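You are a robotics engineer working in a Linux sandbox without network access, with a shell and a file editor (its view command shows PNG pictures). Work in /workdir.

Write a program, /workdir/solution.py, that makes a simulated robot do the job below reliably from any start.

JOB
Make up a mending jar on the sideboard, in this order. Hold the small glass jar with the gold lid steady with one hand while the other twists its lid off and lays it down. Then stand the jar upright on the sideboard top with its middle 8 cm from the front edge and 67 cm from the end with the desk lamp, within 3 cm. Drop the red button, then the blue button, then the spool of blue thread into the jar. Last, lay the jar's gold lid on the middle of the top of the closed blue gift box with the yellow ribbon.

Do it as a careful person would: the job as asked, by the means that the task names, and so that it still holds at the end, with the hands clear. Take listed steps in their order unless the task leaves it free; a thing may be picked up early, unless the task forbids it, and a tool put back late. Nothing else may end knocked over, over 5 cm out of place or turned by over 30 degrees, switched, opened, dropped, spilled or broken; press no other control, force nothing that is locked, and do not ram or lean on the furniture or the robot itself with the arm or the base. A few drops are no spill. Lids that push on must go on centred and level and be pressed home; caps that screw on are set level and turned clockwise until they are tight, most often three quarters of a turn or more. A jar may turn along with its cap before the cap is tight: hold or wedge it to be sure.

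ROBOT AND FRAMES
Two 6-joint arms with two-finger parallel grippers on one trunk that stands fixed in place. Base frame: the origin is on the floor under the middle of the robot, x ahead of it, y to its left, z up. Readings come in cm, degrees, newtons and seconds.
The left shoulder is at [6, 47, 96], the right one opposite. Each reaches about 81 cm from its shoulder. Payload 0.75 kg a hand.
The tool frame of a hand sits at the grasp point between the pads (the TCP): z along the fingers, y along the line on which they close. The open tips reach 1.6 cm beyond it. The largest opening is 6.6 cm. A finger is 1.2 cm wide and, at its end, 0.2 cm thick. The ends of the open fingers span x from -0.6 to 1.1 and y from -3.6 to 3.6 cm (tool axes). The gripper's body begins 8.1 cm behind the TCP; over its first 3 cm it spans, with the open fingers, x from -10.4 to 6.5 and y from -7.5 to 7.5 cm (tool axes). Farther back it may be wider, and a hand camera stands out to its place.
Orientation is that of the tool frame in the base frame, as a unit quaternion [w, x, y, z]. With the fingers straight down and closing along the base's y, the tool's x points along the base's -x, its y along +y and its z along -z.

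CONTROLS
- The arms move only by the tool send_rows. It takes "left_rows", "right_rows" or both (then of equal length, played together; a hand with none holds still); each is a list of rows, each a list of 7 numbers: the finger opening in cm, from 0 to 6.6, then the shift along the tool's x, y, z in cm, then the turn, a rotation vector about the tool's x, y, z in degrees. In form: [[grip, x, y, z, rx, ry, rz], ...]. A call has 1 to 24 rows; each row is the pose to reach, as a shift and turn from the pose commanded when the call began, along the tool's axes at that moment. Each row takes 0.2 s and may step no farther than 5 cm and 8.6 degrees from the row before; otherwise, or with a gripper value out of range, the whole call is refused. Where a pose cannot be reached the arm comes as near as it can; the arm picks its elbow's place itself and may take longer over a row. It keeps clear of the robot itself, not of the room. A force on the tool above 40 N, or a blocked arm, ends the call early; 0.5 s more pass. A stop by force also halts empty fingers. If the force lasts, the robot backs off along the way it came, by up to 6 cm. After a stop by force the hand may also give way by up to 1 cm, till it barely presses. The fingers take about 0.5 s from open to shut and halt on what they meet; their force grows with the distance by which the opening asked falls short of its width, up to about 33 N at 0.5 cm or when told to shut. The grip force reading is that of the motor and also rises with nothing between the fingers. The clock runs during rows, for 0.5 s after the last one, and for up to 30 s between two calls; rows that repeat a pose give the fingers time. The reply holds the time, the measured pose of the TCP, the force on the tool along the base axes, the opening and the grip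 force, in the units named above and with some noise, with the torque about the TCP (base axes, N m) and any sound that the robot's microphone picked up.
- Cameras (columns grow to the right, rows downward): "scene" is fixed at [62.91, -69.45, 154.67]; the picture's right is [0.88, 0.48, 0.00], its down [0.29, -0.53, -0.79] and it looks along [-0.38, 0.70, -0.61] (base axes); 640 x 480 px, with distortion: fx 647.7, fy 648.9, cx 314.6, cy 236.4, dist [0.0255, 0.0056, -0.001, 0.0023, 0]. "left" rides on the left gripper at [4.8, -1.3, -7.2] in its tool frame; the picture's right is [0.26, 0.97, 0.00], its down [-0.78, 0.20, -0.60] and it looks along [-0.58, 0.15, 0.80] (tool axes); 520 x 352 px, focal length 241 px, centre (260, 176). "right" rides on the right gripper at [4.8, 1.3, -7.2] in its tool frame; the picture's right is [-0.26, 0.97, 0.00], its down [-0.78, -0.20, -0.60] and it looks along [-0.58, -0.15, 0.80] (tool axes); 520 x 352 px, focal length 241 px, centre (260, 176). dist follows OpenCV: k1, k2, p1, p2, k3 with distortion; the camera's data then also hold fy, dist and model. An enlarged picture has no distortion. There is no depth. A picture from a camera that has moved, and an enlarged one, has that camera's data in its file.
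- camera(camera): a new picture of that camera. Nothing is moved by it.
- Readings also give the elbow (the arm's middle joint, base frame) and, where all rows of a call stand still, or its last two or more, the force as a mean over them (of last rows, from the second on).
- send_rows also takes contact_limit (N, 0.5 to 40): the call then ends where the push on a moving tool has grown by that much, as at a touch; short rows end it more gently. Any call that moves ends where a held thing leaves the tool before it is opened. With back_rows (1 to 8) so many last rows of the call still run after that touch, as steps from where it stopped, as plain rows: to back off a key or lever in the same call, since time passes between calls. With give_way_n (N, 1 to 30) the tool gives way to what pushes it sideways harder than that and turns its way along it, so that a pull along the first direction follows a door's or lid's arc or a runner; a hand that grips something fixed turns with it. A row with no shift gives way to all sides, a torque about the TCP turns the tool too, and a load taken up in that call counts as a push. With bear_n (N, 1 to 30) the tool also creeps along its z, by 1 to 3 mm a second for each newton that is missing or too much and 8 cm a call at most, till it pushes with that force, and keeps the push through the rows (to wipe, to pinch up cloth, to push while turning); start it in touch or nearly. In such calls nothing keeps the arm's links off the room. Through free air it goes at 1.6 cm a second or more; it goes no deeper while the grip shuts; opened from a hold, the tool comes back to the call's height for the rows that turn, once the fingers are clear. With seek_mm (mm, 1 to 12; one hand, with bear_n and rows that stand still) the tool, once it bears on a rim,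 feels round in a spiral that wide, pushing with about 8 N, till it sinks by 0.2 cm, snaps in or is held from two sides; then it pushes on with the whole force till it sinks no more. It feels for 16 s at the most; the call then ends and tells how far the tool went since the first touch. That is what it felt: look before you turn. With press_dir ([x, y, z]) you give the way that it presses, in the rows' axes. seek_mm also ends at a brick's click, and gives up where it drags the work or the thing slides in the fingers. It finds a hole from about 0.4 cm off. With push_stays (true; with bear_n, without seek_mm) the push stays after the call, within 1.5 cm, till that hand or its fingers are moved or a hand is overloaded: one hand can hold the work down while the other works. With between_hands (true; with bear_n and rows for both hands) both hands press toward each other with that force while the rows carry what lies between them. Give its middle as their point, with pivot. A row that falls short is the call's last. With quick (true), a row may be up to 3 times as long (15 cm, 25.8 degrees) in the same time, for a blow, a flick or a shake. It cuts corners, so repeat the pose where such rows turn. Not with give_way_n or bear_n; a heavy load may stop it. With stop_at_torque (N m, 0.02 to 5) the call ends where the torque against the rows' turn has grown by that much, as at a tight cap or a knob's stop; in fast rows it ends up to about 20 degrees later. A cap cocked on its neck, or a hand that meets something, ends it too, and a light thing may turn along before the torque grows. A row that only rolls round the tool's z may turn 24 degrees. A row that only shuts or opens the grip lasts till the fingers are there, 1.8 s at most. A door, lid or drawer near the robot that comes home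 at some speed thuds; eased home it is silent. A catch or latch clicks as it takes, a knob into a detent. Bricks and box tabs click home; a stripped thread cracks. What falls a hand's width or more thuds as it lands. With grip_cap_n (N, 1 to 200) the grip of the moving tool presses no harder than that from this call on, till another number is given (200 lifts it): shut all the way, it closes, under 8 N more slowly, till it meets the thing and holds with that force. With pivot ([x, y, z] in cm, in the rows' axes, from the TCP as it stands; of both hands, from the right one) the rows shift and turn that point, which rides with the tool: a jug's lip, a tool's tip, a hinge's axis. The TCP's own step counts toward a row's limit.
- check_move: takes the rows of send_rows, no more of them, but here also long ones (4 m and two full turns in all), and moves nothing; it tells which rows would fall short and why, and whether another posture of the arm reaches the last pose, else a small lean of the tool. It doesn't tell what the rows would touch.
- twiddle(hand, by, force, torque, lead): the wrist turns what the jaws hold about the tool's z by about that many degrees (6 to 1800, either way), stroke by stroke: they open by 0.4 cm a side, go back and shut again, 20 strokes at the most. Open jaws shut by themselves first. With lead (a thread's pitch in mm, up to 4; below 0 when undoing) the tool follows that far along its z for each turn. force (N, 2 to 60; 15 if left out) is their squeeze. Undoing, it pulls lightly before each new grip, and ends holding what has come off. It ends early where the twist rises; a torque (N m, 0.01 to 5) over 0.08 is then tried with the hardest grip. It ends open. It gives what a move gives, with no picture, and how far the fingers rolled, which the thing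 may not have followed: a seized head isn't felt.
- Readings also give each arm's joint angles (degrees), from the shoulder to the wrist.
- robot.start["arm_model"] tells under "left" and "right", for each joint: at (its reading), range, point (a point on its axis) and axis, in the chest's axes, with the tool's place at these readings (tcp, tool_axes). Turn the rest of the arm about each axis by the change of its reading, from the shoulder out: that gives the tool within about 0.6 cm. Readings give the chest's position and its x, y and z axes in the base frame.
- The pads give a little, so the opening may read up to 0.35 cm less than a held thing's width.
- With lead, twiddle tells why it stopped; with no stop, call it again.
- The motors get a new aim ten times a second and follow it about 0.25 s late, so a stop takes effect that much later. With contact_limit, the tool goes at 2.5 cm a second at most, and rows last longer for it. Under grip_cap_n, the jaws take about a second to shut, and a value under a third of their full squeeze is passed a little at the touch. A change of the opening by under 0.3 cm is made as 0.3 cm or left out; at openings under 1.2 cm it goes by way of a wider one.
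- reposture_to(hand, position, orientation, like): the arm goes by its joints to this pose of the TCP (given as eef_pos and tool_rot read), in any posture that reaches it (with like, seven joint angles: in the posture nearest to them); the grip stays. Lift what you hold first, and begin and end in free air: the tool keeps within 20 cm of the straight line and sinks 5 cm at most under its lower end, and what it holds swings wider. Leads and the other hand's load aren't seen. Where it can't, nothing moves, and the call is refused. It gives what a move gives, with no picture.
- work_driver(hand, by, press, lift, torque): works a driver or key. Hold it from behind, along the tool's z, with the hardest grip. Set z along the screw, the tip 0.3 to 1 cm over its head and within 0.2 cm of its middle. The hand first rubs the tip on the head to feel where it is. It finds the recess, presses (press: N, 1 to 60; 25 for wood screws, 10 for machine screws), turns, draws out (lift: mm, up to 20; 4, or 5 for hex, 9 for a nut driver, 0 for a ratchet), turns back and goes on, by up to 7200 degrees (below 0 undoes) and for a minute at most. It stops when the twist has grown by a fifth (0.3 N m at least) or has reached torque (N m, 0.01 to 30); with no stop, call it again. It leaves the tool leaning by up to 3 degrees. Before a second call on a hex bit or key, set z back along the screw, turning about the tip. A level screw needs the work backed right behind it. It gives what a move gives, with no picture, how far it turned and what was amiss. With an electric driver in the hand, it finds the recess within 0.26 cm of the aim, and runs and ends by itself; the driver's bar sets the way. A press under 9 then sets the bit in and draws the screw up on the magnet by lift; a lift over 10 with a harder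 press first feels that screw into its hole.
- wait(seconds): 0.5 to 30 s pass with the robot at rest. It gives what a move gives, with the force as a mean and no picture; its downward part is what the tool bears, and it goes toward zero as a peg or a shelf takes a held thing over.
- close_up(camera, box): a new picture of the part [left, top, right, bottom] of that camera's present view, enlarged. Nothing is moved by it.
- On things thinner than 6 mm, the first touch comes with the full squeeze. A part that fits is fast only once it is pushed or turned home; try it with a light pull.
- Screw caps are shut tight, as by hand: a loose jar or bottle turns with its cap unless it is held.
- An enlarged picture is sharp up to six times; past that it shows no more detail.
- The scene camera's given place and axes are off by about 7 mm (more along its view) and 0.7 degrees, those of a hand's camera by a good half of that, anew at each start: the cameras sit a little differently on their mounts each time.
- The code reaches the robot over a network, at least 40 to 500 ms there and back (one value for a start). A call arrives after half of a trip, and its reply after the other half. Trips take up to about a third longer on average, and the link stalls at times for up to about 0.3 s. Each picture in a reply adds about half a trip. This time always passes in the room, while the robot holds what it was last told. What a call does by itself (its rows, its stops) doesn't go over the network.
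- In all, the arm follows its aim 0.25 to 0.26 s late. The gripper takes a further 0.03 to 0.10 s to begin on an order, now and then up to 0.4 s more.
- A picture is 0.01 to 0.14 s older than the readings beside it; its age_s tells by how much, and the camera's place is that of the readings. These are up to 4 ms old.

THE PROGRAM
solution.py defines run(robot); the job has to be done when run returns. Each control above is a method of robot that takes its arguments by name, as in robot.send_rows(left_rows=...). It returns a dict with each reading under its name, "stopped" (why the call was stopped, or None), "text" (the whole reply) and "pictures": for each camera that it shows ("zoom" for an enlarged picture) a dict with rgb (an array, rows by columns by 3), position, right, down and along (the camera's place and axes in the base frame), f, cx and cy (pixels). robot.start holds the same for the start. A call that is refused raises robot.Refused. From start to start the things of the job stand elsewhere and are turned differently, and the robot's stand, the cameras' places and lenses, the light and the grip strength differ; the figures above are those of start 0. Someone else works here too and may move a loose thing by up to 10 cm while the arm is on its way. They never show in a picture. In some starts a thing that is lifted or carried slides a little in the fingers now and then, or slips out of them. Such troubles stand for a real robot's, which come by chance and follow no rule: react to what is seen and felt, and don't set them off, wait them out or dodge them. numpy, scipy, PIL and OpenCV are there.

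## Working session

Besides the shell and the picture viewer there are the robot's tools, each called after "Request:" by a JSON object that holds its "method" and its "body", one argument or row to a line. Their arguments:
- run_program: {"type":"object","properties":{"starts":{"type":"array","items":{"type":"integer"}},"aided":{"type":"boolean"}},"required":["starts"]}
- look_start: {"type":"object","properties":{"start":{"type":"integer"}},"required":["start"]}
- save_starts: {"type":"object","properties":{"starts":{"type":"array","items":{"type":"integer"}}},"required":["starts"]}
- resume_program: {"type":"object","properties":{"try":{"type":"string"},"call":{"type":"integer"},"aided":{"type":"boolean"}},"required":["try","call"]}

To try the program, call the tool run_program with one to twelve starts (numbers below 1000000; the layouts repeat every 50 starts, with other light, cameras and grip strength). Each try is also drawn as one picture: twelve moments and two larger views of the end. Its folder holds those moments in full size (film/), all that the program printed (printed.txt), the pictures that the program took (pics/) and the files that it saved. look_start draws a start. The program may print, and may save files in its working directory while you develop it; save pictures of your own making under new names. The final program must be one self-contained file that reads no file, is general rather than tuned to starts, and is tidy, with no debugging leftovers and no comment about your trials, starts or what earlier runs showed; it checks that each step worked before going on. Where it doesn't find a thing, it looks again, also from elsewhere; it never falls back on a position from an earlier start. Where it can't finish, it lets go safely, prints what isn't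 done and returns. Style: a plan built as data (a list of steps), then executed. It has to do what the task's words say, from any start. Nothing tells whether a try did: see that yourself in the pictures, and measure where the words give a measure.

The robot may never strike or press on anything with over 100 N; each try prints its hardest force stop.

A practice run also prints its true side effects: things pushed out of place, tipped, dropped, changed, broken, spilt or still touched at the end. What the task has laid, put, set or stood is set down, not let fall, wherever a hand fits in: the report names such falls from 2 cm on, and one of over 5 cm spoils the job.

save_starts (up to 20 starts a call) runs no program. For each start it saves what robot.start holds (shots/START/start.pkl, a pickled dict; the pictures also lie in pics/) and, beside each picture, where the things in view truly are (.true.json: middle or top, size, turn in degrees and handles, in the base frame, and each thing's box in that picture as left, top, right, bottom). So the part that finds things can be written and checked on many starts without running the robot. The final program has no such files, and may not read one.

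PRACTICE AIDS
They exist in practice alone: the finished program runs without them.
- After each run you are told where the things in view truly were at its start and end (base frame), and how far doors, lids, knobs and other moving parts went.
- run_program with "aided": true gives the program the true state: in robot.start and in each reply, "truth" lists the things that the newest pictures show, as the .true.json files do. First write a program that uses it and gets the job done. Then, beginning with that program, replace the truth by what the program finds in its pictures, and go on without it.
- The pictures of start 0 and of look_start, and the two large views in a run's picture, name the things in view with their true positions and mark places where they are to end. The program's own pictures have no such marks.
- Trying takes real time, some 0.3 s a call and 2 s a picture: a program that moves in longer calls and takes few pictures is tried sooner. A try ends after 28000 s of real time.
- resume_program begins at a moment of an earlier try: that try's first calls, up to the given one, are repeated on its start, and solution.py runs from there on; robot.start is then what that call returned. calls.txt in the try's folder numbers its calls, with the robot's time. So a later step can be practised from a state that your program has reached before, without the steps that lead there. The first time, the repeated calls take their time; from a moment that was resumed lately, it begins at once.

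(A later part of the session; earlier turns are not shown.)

```bash
cd /workdir; wc -l src/*.py dev/*.py; ls runs | tail -20
```

```text
   169 src/p1_geometry.py
   229 src/p2_arm.py
   312 src/p3_vision.py
   100 src/p4_room.py
   123 src/p5_survey.py
   154 src/p6_job.py
   369 src/p7_hands.py
   225 src/p8_plan.py
    12 dev/cal.py
    22 dev/camerr.py
    34 dev/cols.py
    21 dev/e1.py
    24 dev/e2.py
    21 dev/e3.py
    37 dev/e5.py
    39 dev/e6.py
    10 dev/e7.py
    21 dev/e8.py
    60 dev/e9.py
    25 dev/fitmodel.py
    48 dev/hook.py
    79 dev/lib0.py
    17 dev/mont.py
    42 dev/off.py
    73 dev/pnp.py
    10 dev/r.py
    12 dev/restore.py
    40 dev/search.py
    26 dev/search2.py
     3 dev/strip.py
     6 dev/sub.py
    18 dev/t1.py
    13 dev/t10.py
    15 dev/t11.py
    19 dev/t12.py
    13 dev/t13.py
    10 dev/t2.py
    76 dev/t3.py
    22 dev/t4.py
    10 dev/t5.py
    32 dev/t6.py
    16 dev/t7.py
    15 dev/t8.py
    13 dev/t9.py
    10 dev/truth.py
    16 dev/v2.py
    22 dev/wire.py
  2683 total
009_start0
010_start0
011_start0
011_start13
012_start1
012_start2
012_start3
012_start4
013_start1
013_start3
014_start4
015_start4
016_start4
017_start1
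017_start2
017_start4
017_start6
018_start0
018_start1
018_start2
```

```bash
cd /workdir; cat src/p1_geometry.py src/p2_arm.py
```

```text
"""Make up a mending jar on the sideboard.

The robot first surveys the sideboard and, from the same pictures, works out how far its joint
readings and cameras are off. It then executes PLAN step by step. Every grasp is aimed with the
hand's own camera, and every step is checked before the next one begins.

Lengths are in cm and angles in degrees. A pose is a 4 x 4 matrix in the base frame.
"""
from contextlib import suppress
from dataclasses import dataclass, replace
from functools import cached_property
from itertools import product, takewhile

import cv2
import numpy as np
from scipy.optimize import least_squares
from scipy.spatial.transform import Rotation

# Sizes of the furniture and of the things of the job.
TOP_Z, TOP_DEPTH = 80.0, 42.0
BUTTON_R, BUTTON_H = 1.36, 0.5
SPOOL_R, SPOOL_H = 1.37, 4.3
LID_R, LID_H = 2.57, 1.6
JAR_R, JAR_H, CLOSED_JAR_H = 2.8, 6.4, 6.7
COLLAR_R, COLLAR_Z = 2.55, 4.6  # the gold ring round the jar's neck
GIFT_HALF, GIFT_H, BOW_H = 6.95, 9.9, 12.3
CASH_H = 8.2

# The gripper, in tool axes: where its fingers end, and the middle and half width of their ends.
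OPEN = 6.6
TIP_Z, TIP_X, TIP_HALF = 1.55, 0.3, 0.52

UP = np.array([0.0, 0.0, 1.0])


class Trouble(Exception):
    """A step has not worked."""


class Slip(Trouble):
    """A held thing has left the fingers at a place."""

    def __init__(self, name, place):
        super().__init__(f"the {name} slipped out of the fingers")
        self.name, self.place = name, place


# ---------------------------------------------------------------- geometry

def turn(vector):
    """The rotation matrix of a rotation vector."""
    return cv2.Rodrigues(np.radians(np.asarray(vector, float)))[0]


def turn_of(matrix):
    """The rotation vector of a rotation matrix."""
    return Rotation.from_matrix(matrix[:3, :3]).as_rotvec(degrees=True)


def about_y(angle):
    return turn([0, angle, 0])


def about_z(angle):
    return turn([0, 0, angle])


def pose_of(position=(0, 0, 0), axes=np.eye(3)):
    pose = np.eye(4)
    pose[:3, :3], pose[:3, 3] = axes, position
    return pose


def inverse(pose):
    return pose_of(-pose[:3, :3].T @ pose[:3, 3], pose[:3, :3].T)


def carry(pose, points):
    """Points given in a pose's frame, in the outer frame."""
    return np.asarray(points, float) @ pose[:3, :3].T + pose[:3, 3]


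def shifted(pose, shift):
    return pose_of(pose[:3, 3] + shift, pose[:3, :3])


def backed(pose, distance):
    """A tool pose drawn back along its fingers."""
    return shifted(pose, -distance * pose[:3, 2])


def gap(one, other):
    """The distance and the angle between two poses."""
    cosine = (np.trace(one[:3, :3].T @ other[:3, :3]) - 1) / 2
    return norm(one[:3, 3] - other[:3, 3]), np.degrees(np.arccos(np.clip(cosine, -1, 1)))


def pointing(heading, lean, roll=0):
    """Tool axes with the fingers leaning from straight down toward a heading."""
    return about_z(heading) @ about_y(180 - lean) @ about_z(roll)


def norm(vectors):
    return np.linalg.norm(vectors, axis=-1)


def ramp(values, middle, width):
    """A soft step from 0 to 1."""
    return np.clip((values - middle) / width + 0.5, 0, 1)


def ring(radius, z, count=36):
    angles = np.arange(count) * 2 * np.pi / count
    return np.c_[radius * np.cos(angles), radius * np.sin(angles), np.full(count, float(z))]


def disc(radius, low, high, bevel=0.06):
    """The corners of a cylinder with bevelled edges."""
    return np.concatenate([ring(radius - bevel, low), ring(radius, low + bevel),
                           ring(radius, high - bevel), ring(radius - bevel, high)])


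def block(low, high, bevel=0.0):
    """The corners of a box with bevelled edges."""
    corners = np.array([[(low, high)[i >> k & 1][k] for k in range(3)] for i in range(8)], float)
    inward = bevel * np.sign(corners.mean(0) - corners)
    return np.concatenate([corners + inward * (1 - axis) for axis in np.eye(3)])


def grid(xs, ys, z):
    x, y = np.meshgrid(xs, ys, indexing="ij")
    return np.stack([x, y, np.full_like(x, z, dtype=float)], -1)


def nudge(six):
    """The pose of a small shift and turn."""
    return pose_of(six[:3], turn(six[3:]))


def moved(pose, six, frame=None):
    """A pose shifted and turned in place along the base axes, or else within a frame."""
    if frame is not None:
        return frame @ nudge(six) @ inverse(frame) @ pose
    return pose_of(pose[:3, 3] + six[:3], turn(six[3:]) @ pose[:3, :3])


def spun(pose, angle):
    """A pose turned about its own z."""
    return pose @ pose_of(axes=about_z(angle))


def adjust(unknowns, misfits, tolerance):
    """Change arrays in place so that the misfits are least; those far over `tolerance` count little.

    `unknowns` pairs each array with how far its values are likely to be from zero.
    """
    spreads = np.concatenate([np.broadcast_to(spread, len(array)) for array, spread in unknowns])
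    values = np.concatenate([array for array, _ in unknowns])
    ends = np.cumsum([len(array) for array, _ in unknowns])[:-1]
    free = spreads > 0

    def weighed(x):
        values[free] = (x - 10) * spreads[free]
        for (array, _), part in zip(unknowns, np.split(values, ends)):
            array[:] = part
        off = misfits() / tolerance
        return np.r_[tolerance * np.sign(off) * np.sqrt(np.log1p(off**2)), x - 10]

    weighed(least_squares(weighed, values[free] / spreads[free] + 10, ftol=1e-3, max_nfev=15).x)

# ---------------------------------------------------------------- the arms


def finger(opening, side, margin=0.0):
    """The corners of one finger, in tool axes."""
    sections = [(1.53 + margin, -0.14, 0.81, -0.02, 0.29), (-2.5, -1.53, 1.69, 0.36, 1.88),
                (-4.8, -2.4, 2.3, 0.55, 2.75), (-7.6, -2.0, 2.0, 0.55, 2.6)]
    return np.array([(x, side * (opening / 2 + y), z) for z, left, right, inner, outer in sections
                     for x in (left - margin, right + margin) for y in (inner - margin, outer + margin)])


class Arm:
    """One arm: its kinematics, the errors of its readings, and its motions.

    Poses given to and by an arm are true ones, that is, corrected for `offsets`.
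    """

    JOINTS = [0, 1, 3, 4, 5, 6]
    STICTION = np.array([0.1, 0.95, 0.35, 0.08, 0.17, 0.08])  # how far each joint trails its aim

    def __init__(self, robot, side):
        self.robot, self.side = robot, side
        self.other = None  # the other arm
        model = robot.start["arm_model"][side]
        chest = np.array(robot.start["chest position"])
        points = np.array(model["point"]) + chest
        tool = pose_of(model["tcp"] + chest, np.array(model["tool_axes"]).T)
        self.shoulder, elbow, wrist = points[1], points[3], points[5]
        self.links = norm(np.diff([self.shoulder, elbow, wrist, tool[:3, 3]], axis=0))
        self.sign = np.sign(model["axis"][0][2])
        self.limits = np.array(model["range"])[self.JOINTS].T
        self.limits[0, 4] = 8  # a straight wrist cannot be steered, so it always bends one way
        self.crook = np.degrees(np.arcsin(6.0 / self.links[0]))  # the upper arm is cranked
        self.tool_to_camera = inverse(tool) @ camera_pose(robot.start["pictures"][side])
        self.offsets = np.zeros(6)  # true joint angles less their readings
        self.mount = np.zeros(6)  # shift and turn of the camera from its stated place
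        self.errors = [(self.offsets, (1.2, 0.6, 0.6, 3, 3, 3)),
                       (self.mount, (0.35, 0.35, 0.6, 0.35, 0.35, 0.35))]  # and their usual sizes
        self.grip = OPEN
        self.holds, self.held_at = None, np.eye(4)  # the name of a held thing, its pose in tool axes
        self.held_width = 0.0
        self.read(robot.start)
        self.aim, self.trail = self.joints.copy(), np.zeros(6)

    def forward(self, joints):
        waist, shoulder, elbow, roll, bend, twist = joints
        base = about_z(self.sign * waist)
        forearm = base @ about_y(shoulder + elbow)
        axes = forearm @ about_z(self.sign * roll) @ about_y(bend) @ about_z(self.sign * twist)
        along = np.array([(base @ about_y(shoulder + self.crook))[:, 2], forearm[:, 2], axes[:, 2]])
        return pose_of(self.shoulder + self.links @ along, axes)

    def stretch(self, poses):
        """How far the wrist is from the shoulder at these tool poses."""
        return norm(poses[..., :3, 3] - self.links[2] * poses[..., :3, 2] - self.shoulder)

    def solve(self, pose):
        """The joint angles for a pose, or None if it is too far or too near."""
        upper, fore, hand = self.links
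        wrist = pose[:3, 3] - hand * pose[:3, 2] - self.shoulder
        span = norm(wrist)
        if not 12 < span < upper + fore:
            return None
        waist = np.degrees(np.arctan2(wrist[1], wrist[0]))
        slope = np.degrees(np.arccos(wrist[2] / span))
        first = slope - np.degrees(np.arccos((upper**2 + span**2 - fore**2) / (2 * upper * span)))
        second = slope + np.degrees(np.arccos((fore**2 + span**2 - upper**2) / (2 * fore * span)))
        rest = (about_z(waist) @ about_y(second)).T @ pose[:3, :3]
        bend = np.degrees(np.arccos(np.clip(rest[2, 2], -1, 1)))
        roll = np.degrees(np.arctan2(rest[1, 2], rest[0, 2]))
        twist = np.degrees(np.arctan2(rest[2, 1], -rest[2, 0]))
        return np.array([self.sign * waist, first - self.crook, second - first + self.crook,
                         self.sign * roll, bend, self.sign * twist])

    def posture(self, pose, spare=8):
        """The joint angles for a pose, or None if one of them is not well within its limits."""
        joints = self.solve(pose)
        if joints is not None and np.all((joints > self.limits[0] + spare) & (joints < self.limits[1] - spare)):
            return joints
        return None

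    def strain(self, pose, near=None):
        """How awkward a pose is for the arm, and how far for its wrist from the joint angles `near`."""
        stretch = self.stretch(pose)
        joints = self.posture(pose) if stretch < 58 else None
        if joints is None:
            return np.inf
        roll, bend, twist = np.abs(joints[3:])
        swing = 0 if near is None else np.abs(joints - near)[3:].sum()
        return 0.1 * max(stretch - 54, 0) + 0.002 * (roll + twist + swing) + 0.02 * max(30 - bend, 0)

    def drawn_in(self, pose, stretch=56.0):
        """A pose brought toward the shoulder, at its height, till it is in easy reach."""
        while self.stretch(pose) > stretch:
            pose = shifted(pose, 0.01 * (self.shoulder - pose[:3, 3]) * [1, 1, 0])
        return pose

    def heading_to(self, point):
        return np.degrees(np.arctan2(*(point - self.shoulder)[1::-1]))

    def read(self, reply):
        side = self.side
        axes = Rotation.from_quat(reply[side + "_tool_rot"], scalar_first=True).as_matrix()
        coarse = np.array(reply[side + "_joint angles"])[self.JOINTS]
        fine = self.solve(pose_of(reply[side + "_eef_pos"], axes))
        self.joints = fine if fine is not None and np.abs(fine - coarse).max() < 0.6 else coarse
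        self.width = reply[side + "_width"]

    @property
    def true_joints(self):
        return self.joints + self.offsets

    @property
    def pose(self):
        return self.forward(self.true_joints)

    @property
    def camera(self):
        """The pose of the hand's camera, in tool axes."""
        return self.tool_to_camera @ nudge(self.mount)

    def follow(self, path, **options):
        """Go through these true joint angles, one a row, leading each joint by what it trails.

        Returns whether the arm went all the way without a stop.
        """
        at = self.true_joints
        sag = self.aim - at - self.trail * self.STICTION
        aims, last = [], self.aim
        for joints in path:
            self.trail = np.clip(self.trail + (joints - at) / 0.05, -1, 1)
            aim, at = joints + sag + self.trail * self.STICTION, joints
            distance, angle = gap(self.forward(last), self.forward(aim))
            parts = int(max(distance / 4.5, angle / 8.0)) + 1
            aims += [last + (aim - last) * k / parts for k in range(1, parts + 1)]
            last = aim
        return all(self.send(aims[k:k + 24], **options) for k in range(0, len(aims), 24))

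    def send(self, aims, **options):
        origin = inverse(self.forward(self.aim))
        steps = [origin @ self.forward(aim) for aim in aims]
        rows = [[float(v) for v in (self.grip, *step[:3, 3], *turn_of(step))] for step in steps]
        reply = self.robot.send_rows(**{self.side + "_rows": rows}, **options)
        self.read(reply)
        self.other.read(reply)
        self.aim = aims[-1]
        astray = "out of reach" in reply["text"] or gap(self.forward(self.aim), self.forward(self.joints))[0] > 5
        if astray or "commanded pose is now" in reply["text"]:
            self.aim, self.trail = self.joints.copy(), np.zeros(6)
        self.check_load("left the tool" in (reply["stopped"] or ""))
        return not (astray or reply["stopped"])

    def check_load(self, gone=False):
        if self.holds and (gone or self.width < self.held_width - 1):
            name, self.holds = self.holds, None
            raise Slip(name, (self.pose @ self.held_at)[:3, 3])

    def line(self, start, target, step):
        """The joint angles along a straight way from joint angles `start` to a pose, or None."""
        origin = self.forward(start)
        distance, angle = gap(origin, target)
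        swing = turn_of(inverse(origin) @ target)
        count = int(max(distance / step, angle / (2.5 * step))) + 1
        path = [start]
        for share in np.arange(1, count + 1) / count:
            position = origin[:3, 3] + share * (target - origin)[:3, 3]
            joints = self.posture(pose_of(position, origin[:3, :3] @ turn(share * swing)), 1)
            if joints is None or np.abs(joints - path[-1]).max() > 30:
                return None
            path.append(joints)
        return path[1:]

    def arc(self, start, end, step=3.0):
        """The joint angles along an even turn of all joints, eased in and out."""
        samples = [self.forward(start + share * (end - start)) for share in np.linspace(0, 1, 9)]
        distance, angle = np.sum([gap(*pair) for pair in zip(samples, samples[1:])], axis=0)
        count = int(1.35 * max(distance / step, angle / (2.2 * step))) + 2
        shares = np.arange(1, count + 1) / count
        shares = 0.4 * shares + 0.6 * (1 - np.cos(np.pi * shares)) / 2
        return [start + share * (end - start) for share in shares]

    def move(self, target, step=1.5):
        """Go straight to a pose, `step` cm a row."""
        path = self.line(self.true_joints, target, step)
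        if path is None:
            raise Trouble(f"the {self.side} hand cannot reach where it has to go")
        return self.follow(path)

    def settle(self, target, step=1.5, within=0.12):
        """Go straight to a pose and take out what friction and sag leave."""
        for attempt in range(6):
            distance, angle = gap(self.pose, target)
            if distance < within and angle < 1:
                break
            keep_axes = attempt > 0 and angle < 1
            self.move(pose_of(target[:3, 3], self.pose[:3, :3]) if keep_axes else target, step)
            D('   settle', attempt, self.pose[:3, 3] - target[:3, 3], gap(self.pose, target)[1].round(1))
        return gap(self.pose, target)[0] < 4 * within

    def touch_down(self, target):
        """Lower the hand onto a pose, on till it feels what lies under it, and ease the push."""
        self.settle(shifted(target, 0.5 * UP), 0.7)
        for depth in (0.35, 0.75, 1.15):
            below = shifted(target, -depth * UP)
            self.move(below, 0.3)
            D('   touch', depth, self.pose[:3, 3] - target[:3, 3])
            if self.pose[2, 3] > below[2, 3] + 0.25:
                self.send([self.aim + 0.7 * (self.true_joints - self.solve(below))])
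                return

    def roll(self, angle, rise):
        """Turn the hand about its fingers, drawing it back by `rise` meanwhile."""
        start, shares = self.pose, np.linspace(0, 1, int(abs(angle) / 7) + 2)[1:]
        path = [self.posture(spun(backed(start, share * rise), share * angle), 1) for share in shares]
        return self.follow(list(takewhile(lambda joints: joints is not None, path)))

    def set_grip(self, opening, **options):
        """Open or shut the fingers where the hand is; returns the opening that they reach."""
        self.grip = float(np.clip(opening, 0, OPEN))
        self.send([self.aim] * 2, **options)
        return self.width

    def rest(self, seconds=0.5):
        reply = self.robot.wait(seconds=seconds)
        self.read(reply)
        self.other.read(reply)
        self.check_load()
```

```bash
cd /workdir; cat src/p3_vision.py src/p4_room.py
```

```text
# ---------------------------------------------------------------- pictures

def camera_pose(picture):
    return pose_of(picture["position"],
                   np.column_stack([picture["right"], picture["down"], picture["along"]]))


def sample(image, pixels):
    """An image's values between its pixels; 0 outside."""
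    flat = np.clip(pixels.reshape(-1, 2) - 0.5, -9, 9999).astype(np.float32)
    rows = np.pad(flat, ((0, 512 - len(flat) % 512), (0, 0))).reshape(-1, 512, 2)
    values = cv2.remap(image, rows, None, cv2.INTER_LINEAR).reshape(-1, *image.shape[2:])
    return values[:len(flat)].reshape(pixels.shape[:-1] + image.shape[2:])


class FixedCamera:
    def __init__(self):
        self.mount = np.zeros(6)
        self.errors = [(self.mount, (0.5, 0.5, 0.9, 0.5, 0.5, 0.5))]


class View:
    """A picture without distortion, and where it was taken from. `owner` carries the camera."""

    def __init__(self, picture, owner):
        self.owner, self.stated = owner, camera_pose(picture)
        self.rgb, self.focal = picture["rgb"], picture["f"]
        self.centre = np.array([picture["cx"], picture["cy"]])
        if "dist" in picture:
            x, y = self.centre - 0.5
            lens, plain = (np.array([[self.focal, 0, x], [0, f, y], [0, 0, 1]])
                           for f in (picture["fy"], self.focal))
            self.rgb = cv2.undistort(self.rgb, lens, np.array(picture["dist"]), None, plain)
        self.on_hand = isinstance(owner, Arm)
        if self.on_hand:
            fine = owner.solve(self.stated @ inverse(owner.tool_to_camera))
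            self.joints, self.width = owner.joints if fine is None else fine, owner.width

    @property
    def tool(self):
        return self.owner.forward(self.joints + self.owner.offsets)

    @property
    def pose(self):
        return self.tool @ self.owner.camera if self.on_hand else self.stated @ nudge(self.owner.mount)

    def project(self, points, camera=None):
        local = carry(inverse(self.pose if camera is None else camera), points)
        return local[..., :2] / np.maximum(local[..., 2:], 0.3) * self.focal + self.centre

    def scale(self, point):
        """Pixels to the centimetre at a point."""
        return self.focal / norm(self.pose[:3, 3] - point)

    @cached_property
    def smooth(self):
        return cv2.GaussianBlur(self.rgb.astype(np.float32) / 255, (0, 0), 0.7)

    @cached_property
    def colours(self):
        """For each colour of the job, how much each pixel is of it, from 0 to 1."""
        hue, vivid, bright = cv2.split(cv2.cvtColor(self.smooth, cv2.COLOR_RGB2HSV))
        hue = (hue + 60) % 360 - 60

        def band(low, high):
            return ramp(hue, low, 4) * (1 - ramp(hue, high, 4))

        wood = band(0, 33) * ramp(vivid, 0.19, 0.08) * (1 - ramp(vivid, 0.58, 0.08))
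        usual = np.median(bright[wood > 0.9]) if np.sum(wood > 0.9) > 500 else 0.35
        found = {
            "wood": wood * ramp(bright, 0.1, 0.06),
            "red": band(-15, 13) * ramp(vivid, 0.53, 0.1) * ramp(bright, 0.2, 0.1),
            "blue": band(200, 227) * ramp(vivid, 0.35, 0.12) * ramp(bright, 0.1, 0.08),
            "stain": band(227, 300) * ramp(vivid, 0.12, 0.1),
            "gold": band(34, 55) * ramp(vivid, 0.46, 0.1) * ramp(bright, 0.22, 0.1),
            "goldish": band(34, 58) * ramp(vivid, 0.33, 0.3) * ramp(bright, 0.12, 0.08),
            "white": (1 - ramp(vivid, 0.27, 0.1)) * ramp(bright, min(1.4 * usual, 0.7), 0.12),
        }
        found["blue or white"] = np.maximum(found["blue"], found["white"])
        found["no wood"] = 1 - found["wood"]
        found["bare"] = np.maximum(found["wood"], found["stain"])
        found["blue or gold"] = np.maximum(found["blue"], found["gold"])
        found["gold or glare"] = np.maximum(found["gold"], ramp(bright, 0.85, 0.1))
        found["no gold"] = 1 - found["gold"]
        return found

    def clear(self, hiders=()):
        """1 where neither the hand's own fingers nor the convex `hiders` cover the picture."""
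        covers = [self.project(corners) for corners in hiders]
        if self.on_hand:
            covers += [self.project(finger(self.width, side, 0.07), self.owner.camera)
                       for side in (-1, 1)]
        mask = self.rgb.any(axis=2).astype(np.float32)
        for pixels in covers:
            cv2.fillConvexPoly(mask, cv2.convexHull(np.clip(pixels, -2e4, 2e4).astype(np.int32)), 0)
        return mask


def find_edges(image, member, pixels, normals, reach):
    """Along each normal, the place within `reach` pixels where `member` ends, and how clearly."""
    steps = np.arange(-reach - 4, reach + 4.1, 0.5)
    rays = pixels[:, None] + normals[:, None] * steps[:, None]
    belongs, values = sample(member, rays), sample(image, rays).reshape(*rays.shape[:2], -1)
    drop = belongs[:, :-8] - belongs[:, 8:]
    slope = norm(values[:, 5:-3] - values[:, 3:-5])
    rows = np.arange(len(pixels))[:, None]
    best = np.argmax((drop * slope)[:, 4:-4], 1)[:, None] + 4
    window = best + np.arange(-4, 5)
    weights = slope[rows, window] ** 3 + 1e-12
    offsets = np.sum(weights * steps[window + 4], 1) / weights.sum(1)
    return pixels + normals * offsets[:, None], drop[rows, best][:, 0]


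def find_mount(views):
    """Find where a hand's camera truly sits, from the open fingers' edges in its pictures.

    Returns a function that gives the edges' misfit in pixels.
    """
    view, arm = views[0], views[0].owner
    light = np.mean([np.log(each.smooth[..., 0] + 0.03) for each in views], axis=0)
    points, normals = [], []
    for side in (-1, 1):
        corners = finger(view.width, side)[:8]
        pixels = view.project(corners, arm.camera)
        for one, other, last, count in ((3, 7, 0.8, 14), (0, 2, 0.9, 8), (0, 4, 0.8, 14)):
            shares = np.linspace(0.1, last, count)[:, None]
            points.append(corners[one] + shares * (corners[other] - corners[one]))
            normal = (pixels[other] - pixels[one])[::-1] * [1, -1]
            normal *= np.sign(normal @ (pixels[one] - pixels.mean(0))) / norm(normal)
            normals.append(np.tile(normal, (count, 1)))
    points, normals = np.concatenate(points), np.concatenate(normals)
    inside = np.ones_like(light)

    def in_picture(pixels, margin):
        return sample(inside, pixels + margin * normals) * sample(inside, pixels - margin * normals) > 0.99

    blurred = cv2.GaussianBlur(light, (0, 0), 2)
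    for step, count, margin in ((0.15, 10, 6), (0.05, 3, 3)):
        shifts = step * (np.indices([2 * count + 1] * 3).reshape(3, -1).T - count)
        pixels = view.project(carry(inverse(arm.camera), points) - shifts[:, None], np.eye(4))
        contrast = sample(blurred, pixels + margin * normals) - sample(blurred, pixels - margin * normals)
        score = np.sum(np.clip(contrast, -0.4, 0.4) * in_picture(pixels, margin), axis=1)
        arm.mount[:3] += shifts[score.argmax()]

    def misfit():
        return np.sum((view.project(points, arm.camera) - found) * normals, axis=1)[good]

    for reach in (5, 3):
        pixels = view.project(points, arm.camera)
        found, drop = find_edges(light, -light, pixels, normals, reach)
        good = (drop > 0.2) & in_picture(pixels, reach + 5)
        adjust(arm.errors[1:], misfit, 1.0)
    return misfit


# ---------------------------------------------------------------- finding things

@dataclass
class Shape:
    """What a thing looks like, in a frame at the middle of its foot."""
    colour: str
    parts: list  # the corners of its convex parts
    marks: list  # (colour, points that show it)
    radius: float
    height: float
    low: float = 0.0  # where the part that shows begins

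    @property
    def middle(self):
        return UP * (self.low + self.height) / 2


def button_shape(colour):
    return Shape(colour, [disc(BUTTON_R, 0, BUTTON_H, 0.1)], [(colour, ring(1.0, BUTTON_H, 10))],
                 BUTTON_R, BUTTON_H)


def lid_shape(low, high):
    marks = [("gold", ring(2.3, high - 0.2, 16)), ("gold or glare", ring(1.0, high - 0.5, 6))]
    return Shape("goldish", [disc(LID_R, low, high, 0.1)], marks, LID_R, high, low)


SHAPES = {
    "red button": button_shape("red"),
    "blue button": button_shape("blue"),
    "spool": Shape("blue or white", [disc(SPOOL_R, 0, 0.4), disc(SPOOL_R, SPOOL_H - 0.4, SPOOL_H)],
                   [("white", ring(0.9, SPOOL_H, 10)), ("blue", ring(0.5, 1.0, 6))], SPOOL_R, SPOOL_H),
    "lid": lid_shape(0, LID_H),
    "closed jar": lid_shape(COLLAR_Z, CLOSED_JAR_H),
    "jar": Shape("goldish", [disc(COLLAR_R, COLLAR_Z, COLLAR_Z + 0.3, 0.1)],
                 [("gold", ring(2.37, COLLAR_Z + 0.2, 24)), ("no gold", ring(1.0, COLLAR_Z, 6))],
                 COLLAR_R, COLLAR_Z + 0.3, COLLAR_Z),
    "gift box": Shape("blue",
                      [block((-6.55, -6.55, 0), (6.55, 6.55, 7.2), 0.1),
                       block((-GIFT_HALF, -GIFT_HALF, 7.1), (GIFT_HALF, GIFT_HALF, GIFT_H), 0.2)],
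                      [("blue or gold", np.r_[ring(6.3, GIFT_H, 16), ring(6.0, 0.7, 16)]),
                       ("blue", ring(5.5, GIFT_H, 8)[1::2]), ("gold", ring(0.3, BOW_H - 1, 4))],
                      GIFT_HALF * 1.42, GIFT_H),
    "cash box": Shape("no wood", [block((-8.3, -12.35, 0), (8.3, 12.35, 8.25), 0.85)], [], 15.0, 8.25),
}


def likeness(view, shape, places, axes, hiders):
    """How much the picture looks as if the thing stood at each of these places, up to 1."""
    camera, clear = view.pose, view.clear(hiders)
    colour, points = shape.marks[0]
    near = cv2.dilate(view.colours[colour] * clear, np.ones((9, 9)))
    hints = sample(near, view.project(places[:, None] + points[::4] @ axes.T, camera)).mean(1)
    likely = np.flatnonzero(hints > 0.4)
    inside = np.ones(len(likely))
    for colour, points in shape.marks:
        pixels = view.project(places[likely, None] + points @ axes.T, camera)
        seen = np.maximum(sample(clear, pixels).mean(1), 0.7)
        inside = np.minimum(inside, sample(view.colours[colour] * clear, pixels).mean(1) / seen)
    middle = places[likely] + axes @ shape.middle
    sight = middle - camera[:3, 3]
    sight /= norm(sight)[:, None]
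    across = np.cross(sight, axes @ [1e-3, 0, 1])
    tall = shape.radius * np.abs(sight @ axes[:, 2]) + (shape.height - shape.low) / 2 * norm(across) + 0.55
    wide = shape.radius + 0.45
    across /= norm(across)[:, None]
    halo = ring(1, 0, 16)
    around = (middle[:, None] + wide * halo[:, :1] * across[:, None]
              + (tall[:, None] * np.cross(sight, across))[:, None] * halo[:, 1:2])
    spill = view.colours[{"blue": "blue or white", "goldish": "gold"}.get(shape.colour, shape.colour)] * clear
    score = np.zeros(len(places))
    score[likely] = inside - sample(spill, view.project(around, camera)).mean(1)
    return np.maximum(score, 0)


def search(views, shape, middle, reach, hiders=(), axes=np.eye(3)):
    """The place within `reach` of `middle`, at its height, that looks most like the thing.

    Also returns the sum of its likeness in the views.
    """
    steps = np.arange(-reach, reach, max(0.3, shape.radius / 12))
    places = grid(middle[0] + steps, middle[1] + steps, middle[2]).reshape(-1, 3)
    score = sum(likeness(view, shape, places, axes, hiders) for view in views)
    best = places[score.argmax()]
    peak = (score >= 0.92 * score.max()) & (norm(places - best) < shape.radius)
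    return places[peak].mean(0), score.max()


@dataclass
class Outline:
    """Points on a thing's outline: in its own frame, as found in a view, and the normals there."""
    view: View
    points: np.ndarray
    pixels: np.ndarray
    normals: np.ndarray
    share: float  # of the whole outline

    def misfit(self, pose, camera=None):
        pixels = self.view.project(carry(pose, self.points), camera)
        return np.sum((pixels - self.pixels) * self.normals, axis=1)

    def support(self, pose):
        """The share of the whole outline that bears a pose out."""
        return self.share * np.sum(np.abs(self.misfit(pose)) < 1.5) / max(len(self.points), 1)


def silhouette(view, parts, pose):
    """Evenly spread points on the joint outline of convex parts, their pixels and outward normals."""
    camera = view.pose
    corners = [np.clip(view.project(carry(pose, part), camera), -2e4, 2e4) for part in parts]
    orders = [cv2.convexHull(pixels.astype(np.float32), returnPoints=False)[:, 0] for pixels in corners]
    hulls = [pixels[order].astype(np.float32) for pixels, order in zip(corners, orders)]
    found = []
    for part, order, hull in zip(parts, orders, hulls):
        edges = np.roll(hull, -1, axis=0) - hull
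        ends = np.r_[0, np.cumsum(norm(edges))]
        count = int(np.clip(ends[-1] / 3, 12, 60))
        at = (np.arange(count) + 0.5) * ends[-1] / count
        points = np.column_stack([np.interp(at, ends, part[np.r_[order, order[0]], k]) for k in range(3)])
        edge = edges[np.searchsorted(ends, at) - 1]
        pixels = view.project(carry(pose, points), camera)
        free = [all(other is hull or cv2.pointPolygonTest(other, pixel, False) < 0 for other in hulls)
                for pixel in pixels]
        found.append(np.c_[points, pixels, edge[:, ::-1] * [1, -1] / (norm(edge)[:, None] + 1e-9)][free])
    return np.split(np.concatenate(found), [3, 5], axis=1)


def trace(view, shape, pose, reach, hiders=()):
    """The thing's outline in a view, looked for within `reach` cm of where `pose` puts it."""
    points, pixels, normals = silhouette(view, shape.parts, pose)
    reach = round(float(np.clip(reach * view.scale(pose[:3, 3]), 2, 40)))
    found, drop = find_edges(view.smooth, view.colours[shape.colour], pixels, normals, reach)
    clear = view.clear(hiders)
    good = (drop > 0.5) & (sample(clear, found + 3 * normals) * sample(clear, found) > 0.99)
    return Outline(view, points[good], found[good], normals[good], good.mean())


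def fit(views, shape, pose, leeway, reach=0.6, hiders=(), frame=None):
    """The pose that fits the thing's outline best, and the share of the outline that bears it out.

    `leeway` is how far `pose` may be off along and about each axis of the base, or of `frame`.
    """
    change = np.zeros(6)
    cameras = [view.pose for view in views]

    def misfits():
        now = moved(pose, change, frame)
        return [outline.misfit(now, camera) for outline, camera in zip(outlines, cameras)]

    for narrowing in (1, 0.5, 0.25, 0.1):
        outlines = [trace(view, shape, moved(pose, change, frame), reach * narrowing, hiders)
                    for view in views]
        adjust([(change, leeway)], lambda: np.concatenate(misfits()), 0.8 + 4 * narrowing)
    pose = moved(pose, change, frame)
    return pose, max(outline.support(pose) for outline in outlines)


# ---------------------------------------------------------------- keeping clear

@dataclass
class Solid:
    """A box, or a cylinder about z, between two corners given in a frame."""
    frame: np.ndarray
    low: tuple
    high: tuple
    round: bool = False

    def distance(self, points):
        low, high = np.array(self.low), np.array(self.high)
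        local = np.abs(carry(inverse(self.frame), points) - (low + high) / 2)
        half = (high - low) / 2
        if self.round:
            beyond = np.stack([norm(local[..., :2]) - half[0], local[..., 2] - half[2]], axis=-1)
        else:
            beyond = local - half
        return norm(np.maximum(beyond, 0)) + np.minimum(beyond.max(-1), 0)

    def skin(self, spacing):
        """Points spread over its faces."""
        if self.round:
            heights = np.linspace(self.low[2], self.high[2], int(self.high[2] / spacing) + 2)
            return carry(self.frame, np.concatenate([ring(self.high[0], z, 12) for z in heights]))
        axes = [np.linspace(a, b, int((b - a) / spacing) + 2) for a, b in zip(self.low, self.high)]
        points = np.stack(np.meshgrid(*axes), axis=-1).reshape(-1, 3)
        return carry(self.frame, points[np.any((points == self.low) | (points == self.high), axis=1)])


CYLINDERS = {"red button": (BUTTON_R, BUTTON_H), "blue button": (BUTTON_R, BUTTON_H),
             "spool": (SPOOL_R, SPOOL_H), "lid": (LID_R, LID_H), "jar": (JAR_R, JAR_H),
             "closed jar": (JAR_R, CLOSED_JAR_H)}
BOXES = {
    "gift box": [((-6.55, -6.55, 0), (6.55, 6.55, 7.1)), ((-0.8, -4.7, GIFT_H), (0.8, 4.7, BOW_H)),
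                 ((-GIFT_HALF, -GIFT_HALF, 7.1), (GIFT_HALF, GIFT_HALF, GIFT_H))],
    "cash box": [((-8.2, -12.2, 0), (8.2, 12.2, 8.2)), ((-0.8, -5.5, 8.2), (0.8, 5.5, 9.4)),
                 ((-12.0, -0.3, 2.6), (-8.2, 0.3, 4.7)), ((-8.9, -3.2, 5.4), (-8.2, 3.2, 6.8))],
    "till": [((-16.5, -17, 0), (16.5, 17, 15)), ((-2, -17, 15), (16.5, 17, 21))],
    "corner": [((0, -22, 0), (42, 0, 50)), ((42, -140, -80), (60, 0, 100))],  # lamp and wall
}
ROBOT_PLATE = Solid(np.eye(4), (-30, -65, 70), (20, 65, 83.5))


def solids_of(name, pose):
    if name in CYLINDERS:
        radius, height = CYLINDERS[name]
        return [Solid(pose, (-radius, -radius, 0), (radius, radius, height), round=True)]
    return [Solid(pose, low, high) for low, high in BOXES[name]]


def body_solids(arm, pose):
    """A gripper's rail, wrist and two cameras."""
    return [Solid(pose, (-2.7, -7.5, -10.7), (2.2, 7.5, -8.1)),
            Solid(pose, (-2.5, -2.5, -23), (2.5, 2.5, -10.7)),
            Solid(pose @ arm.tool_to_camera, (-0.8, -0.8, -1.6), (0.8, 0.8, 0)),
            Solid(pose @ pose_of((-8.45, 0, -10.5), about_y(25)), (-2.3, -2.5, -2.6), (2.3, 2.5, 0))]


def finger_slices(opening):
    """The corners of cuts through both fingers, from the tips back."""
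    slices = []
    for side in (-1, 1):
        sections = finger(opening, side).reshape(-1, 4, 3)
        slices.append([one + share * (other - one) for one, other in zip(sections, sections[1:])
                       for share in (0, 0.2, 0.45, 0.7)])
    return np.array(slices)


def hand_solids(arm):
    """A hand where it is now."""
    cuts = finger_slices(arm.width)
    pieces = [side[k:k + 3].reshape(-1, 3) for side in cuts for k in range(0, len(side) - 1, 2)]
    return body_solids(arm, arm.pose) + [Solid(arm.pose, each.min(0), each.max(0)) for each in pieces]


def load_solids(arm, pose):
    """What a hand at a pose holds."""
    return solids_of(arm.holds, pose @ arm.held_at) if arm.holds else []


def hand_points(arm, *openings):
    """Points spread over a hand with its fingers at these openings, in tool axes."""
    cuts = np.concatenate([finger_slices(opening) for opening in openings])
    return np.concatenate([cuts.reshape(-1, 3), cuts[:, :, 1::2].mean(2).reshape(-1, 3)]
                          + [solid.skin(1.8) for solid in body_solids(arm, np.eye(4))])


def clearance(poses, points, solids):
    """For each tool pose, how far the points stay from the solids, and the hand from the top."""
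    poses = np.array(poses)
    placed = points @ poses[:, :3, :3].transpose(0, 2, 1) + poses[:, None, :3, 3]
    least = np.minimum(placed[:, points[:, 2] < -3.5, 2].min(1) - TOP_Z, 5.0)
    for solid in solids:
        near = solid.distance(poses[:, :3, 3] - 9 * poses[:, :3, 2]) < 21
        if near.any():
            least[near] = np.minimum(least[near], solid.distance(placed[near]).min(1))
    return least
```

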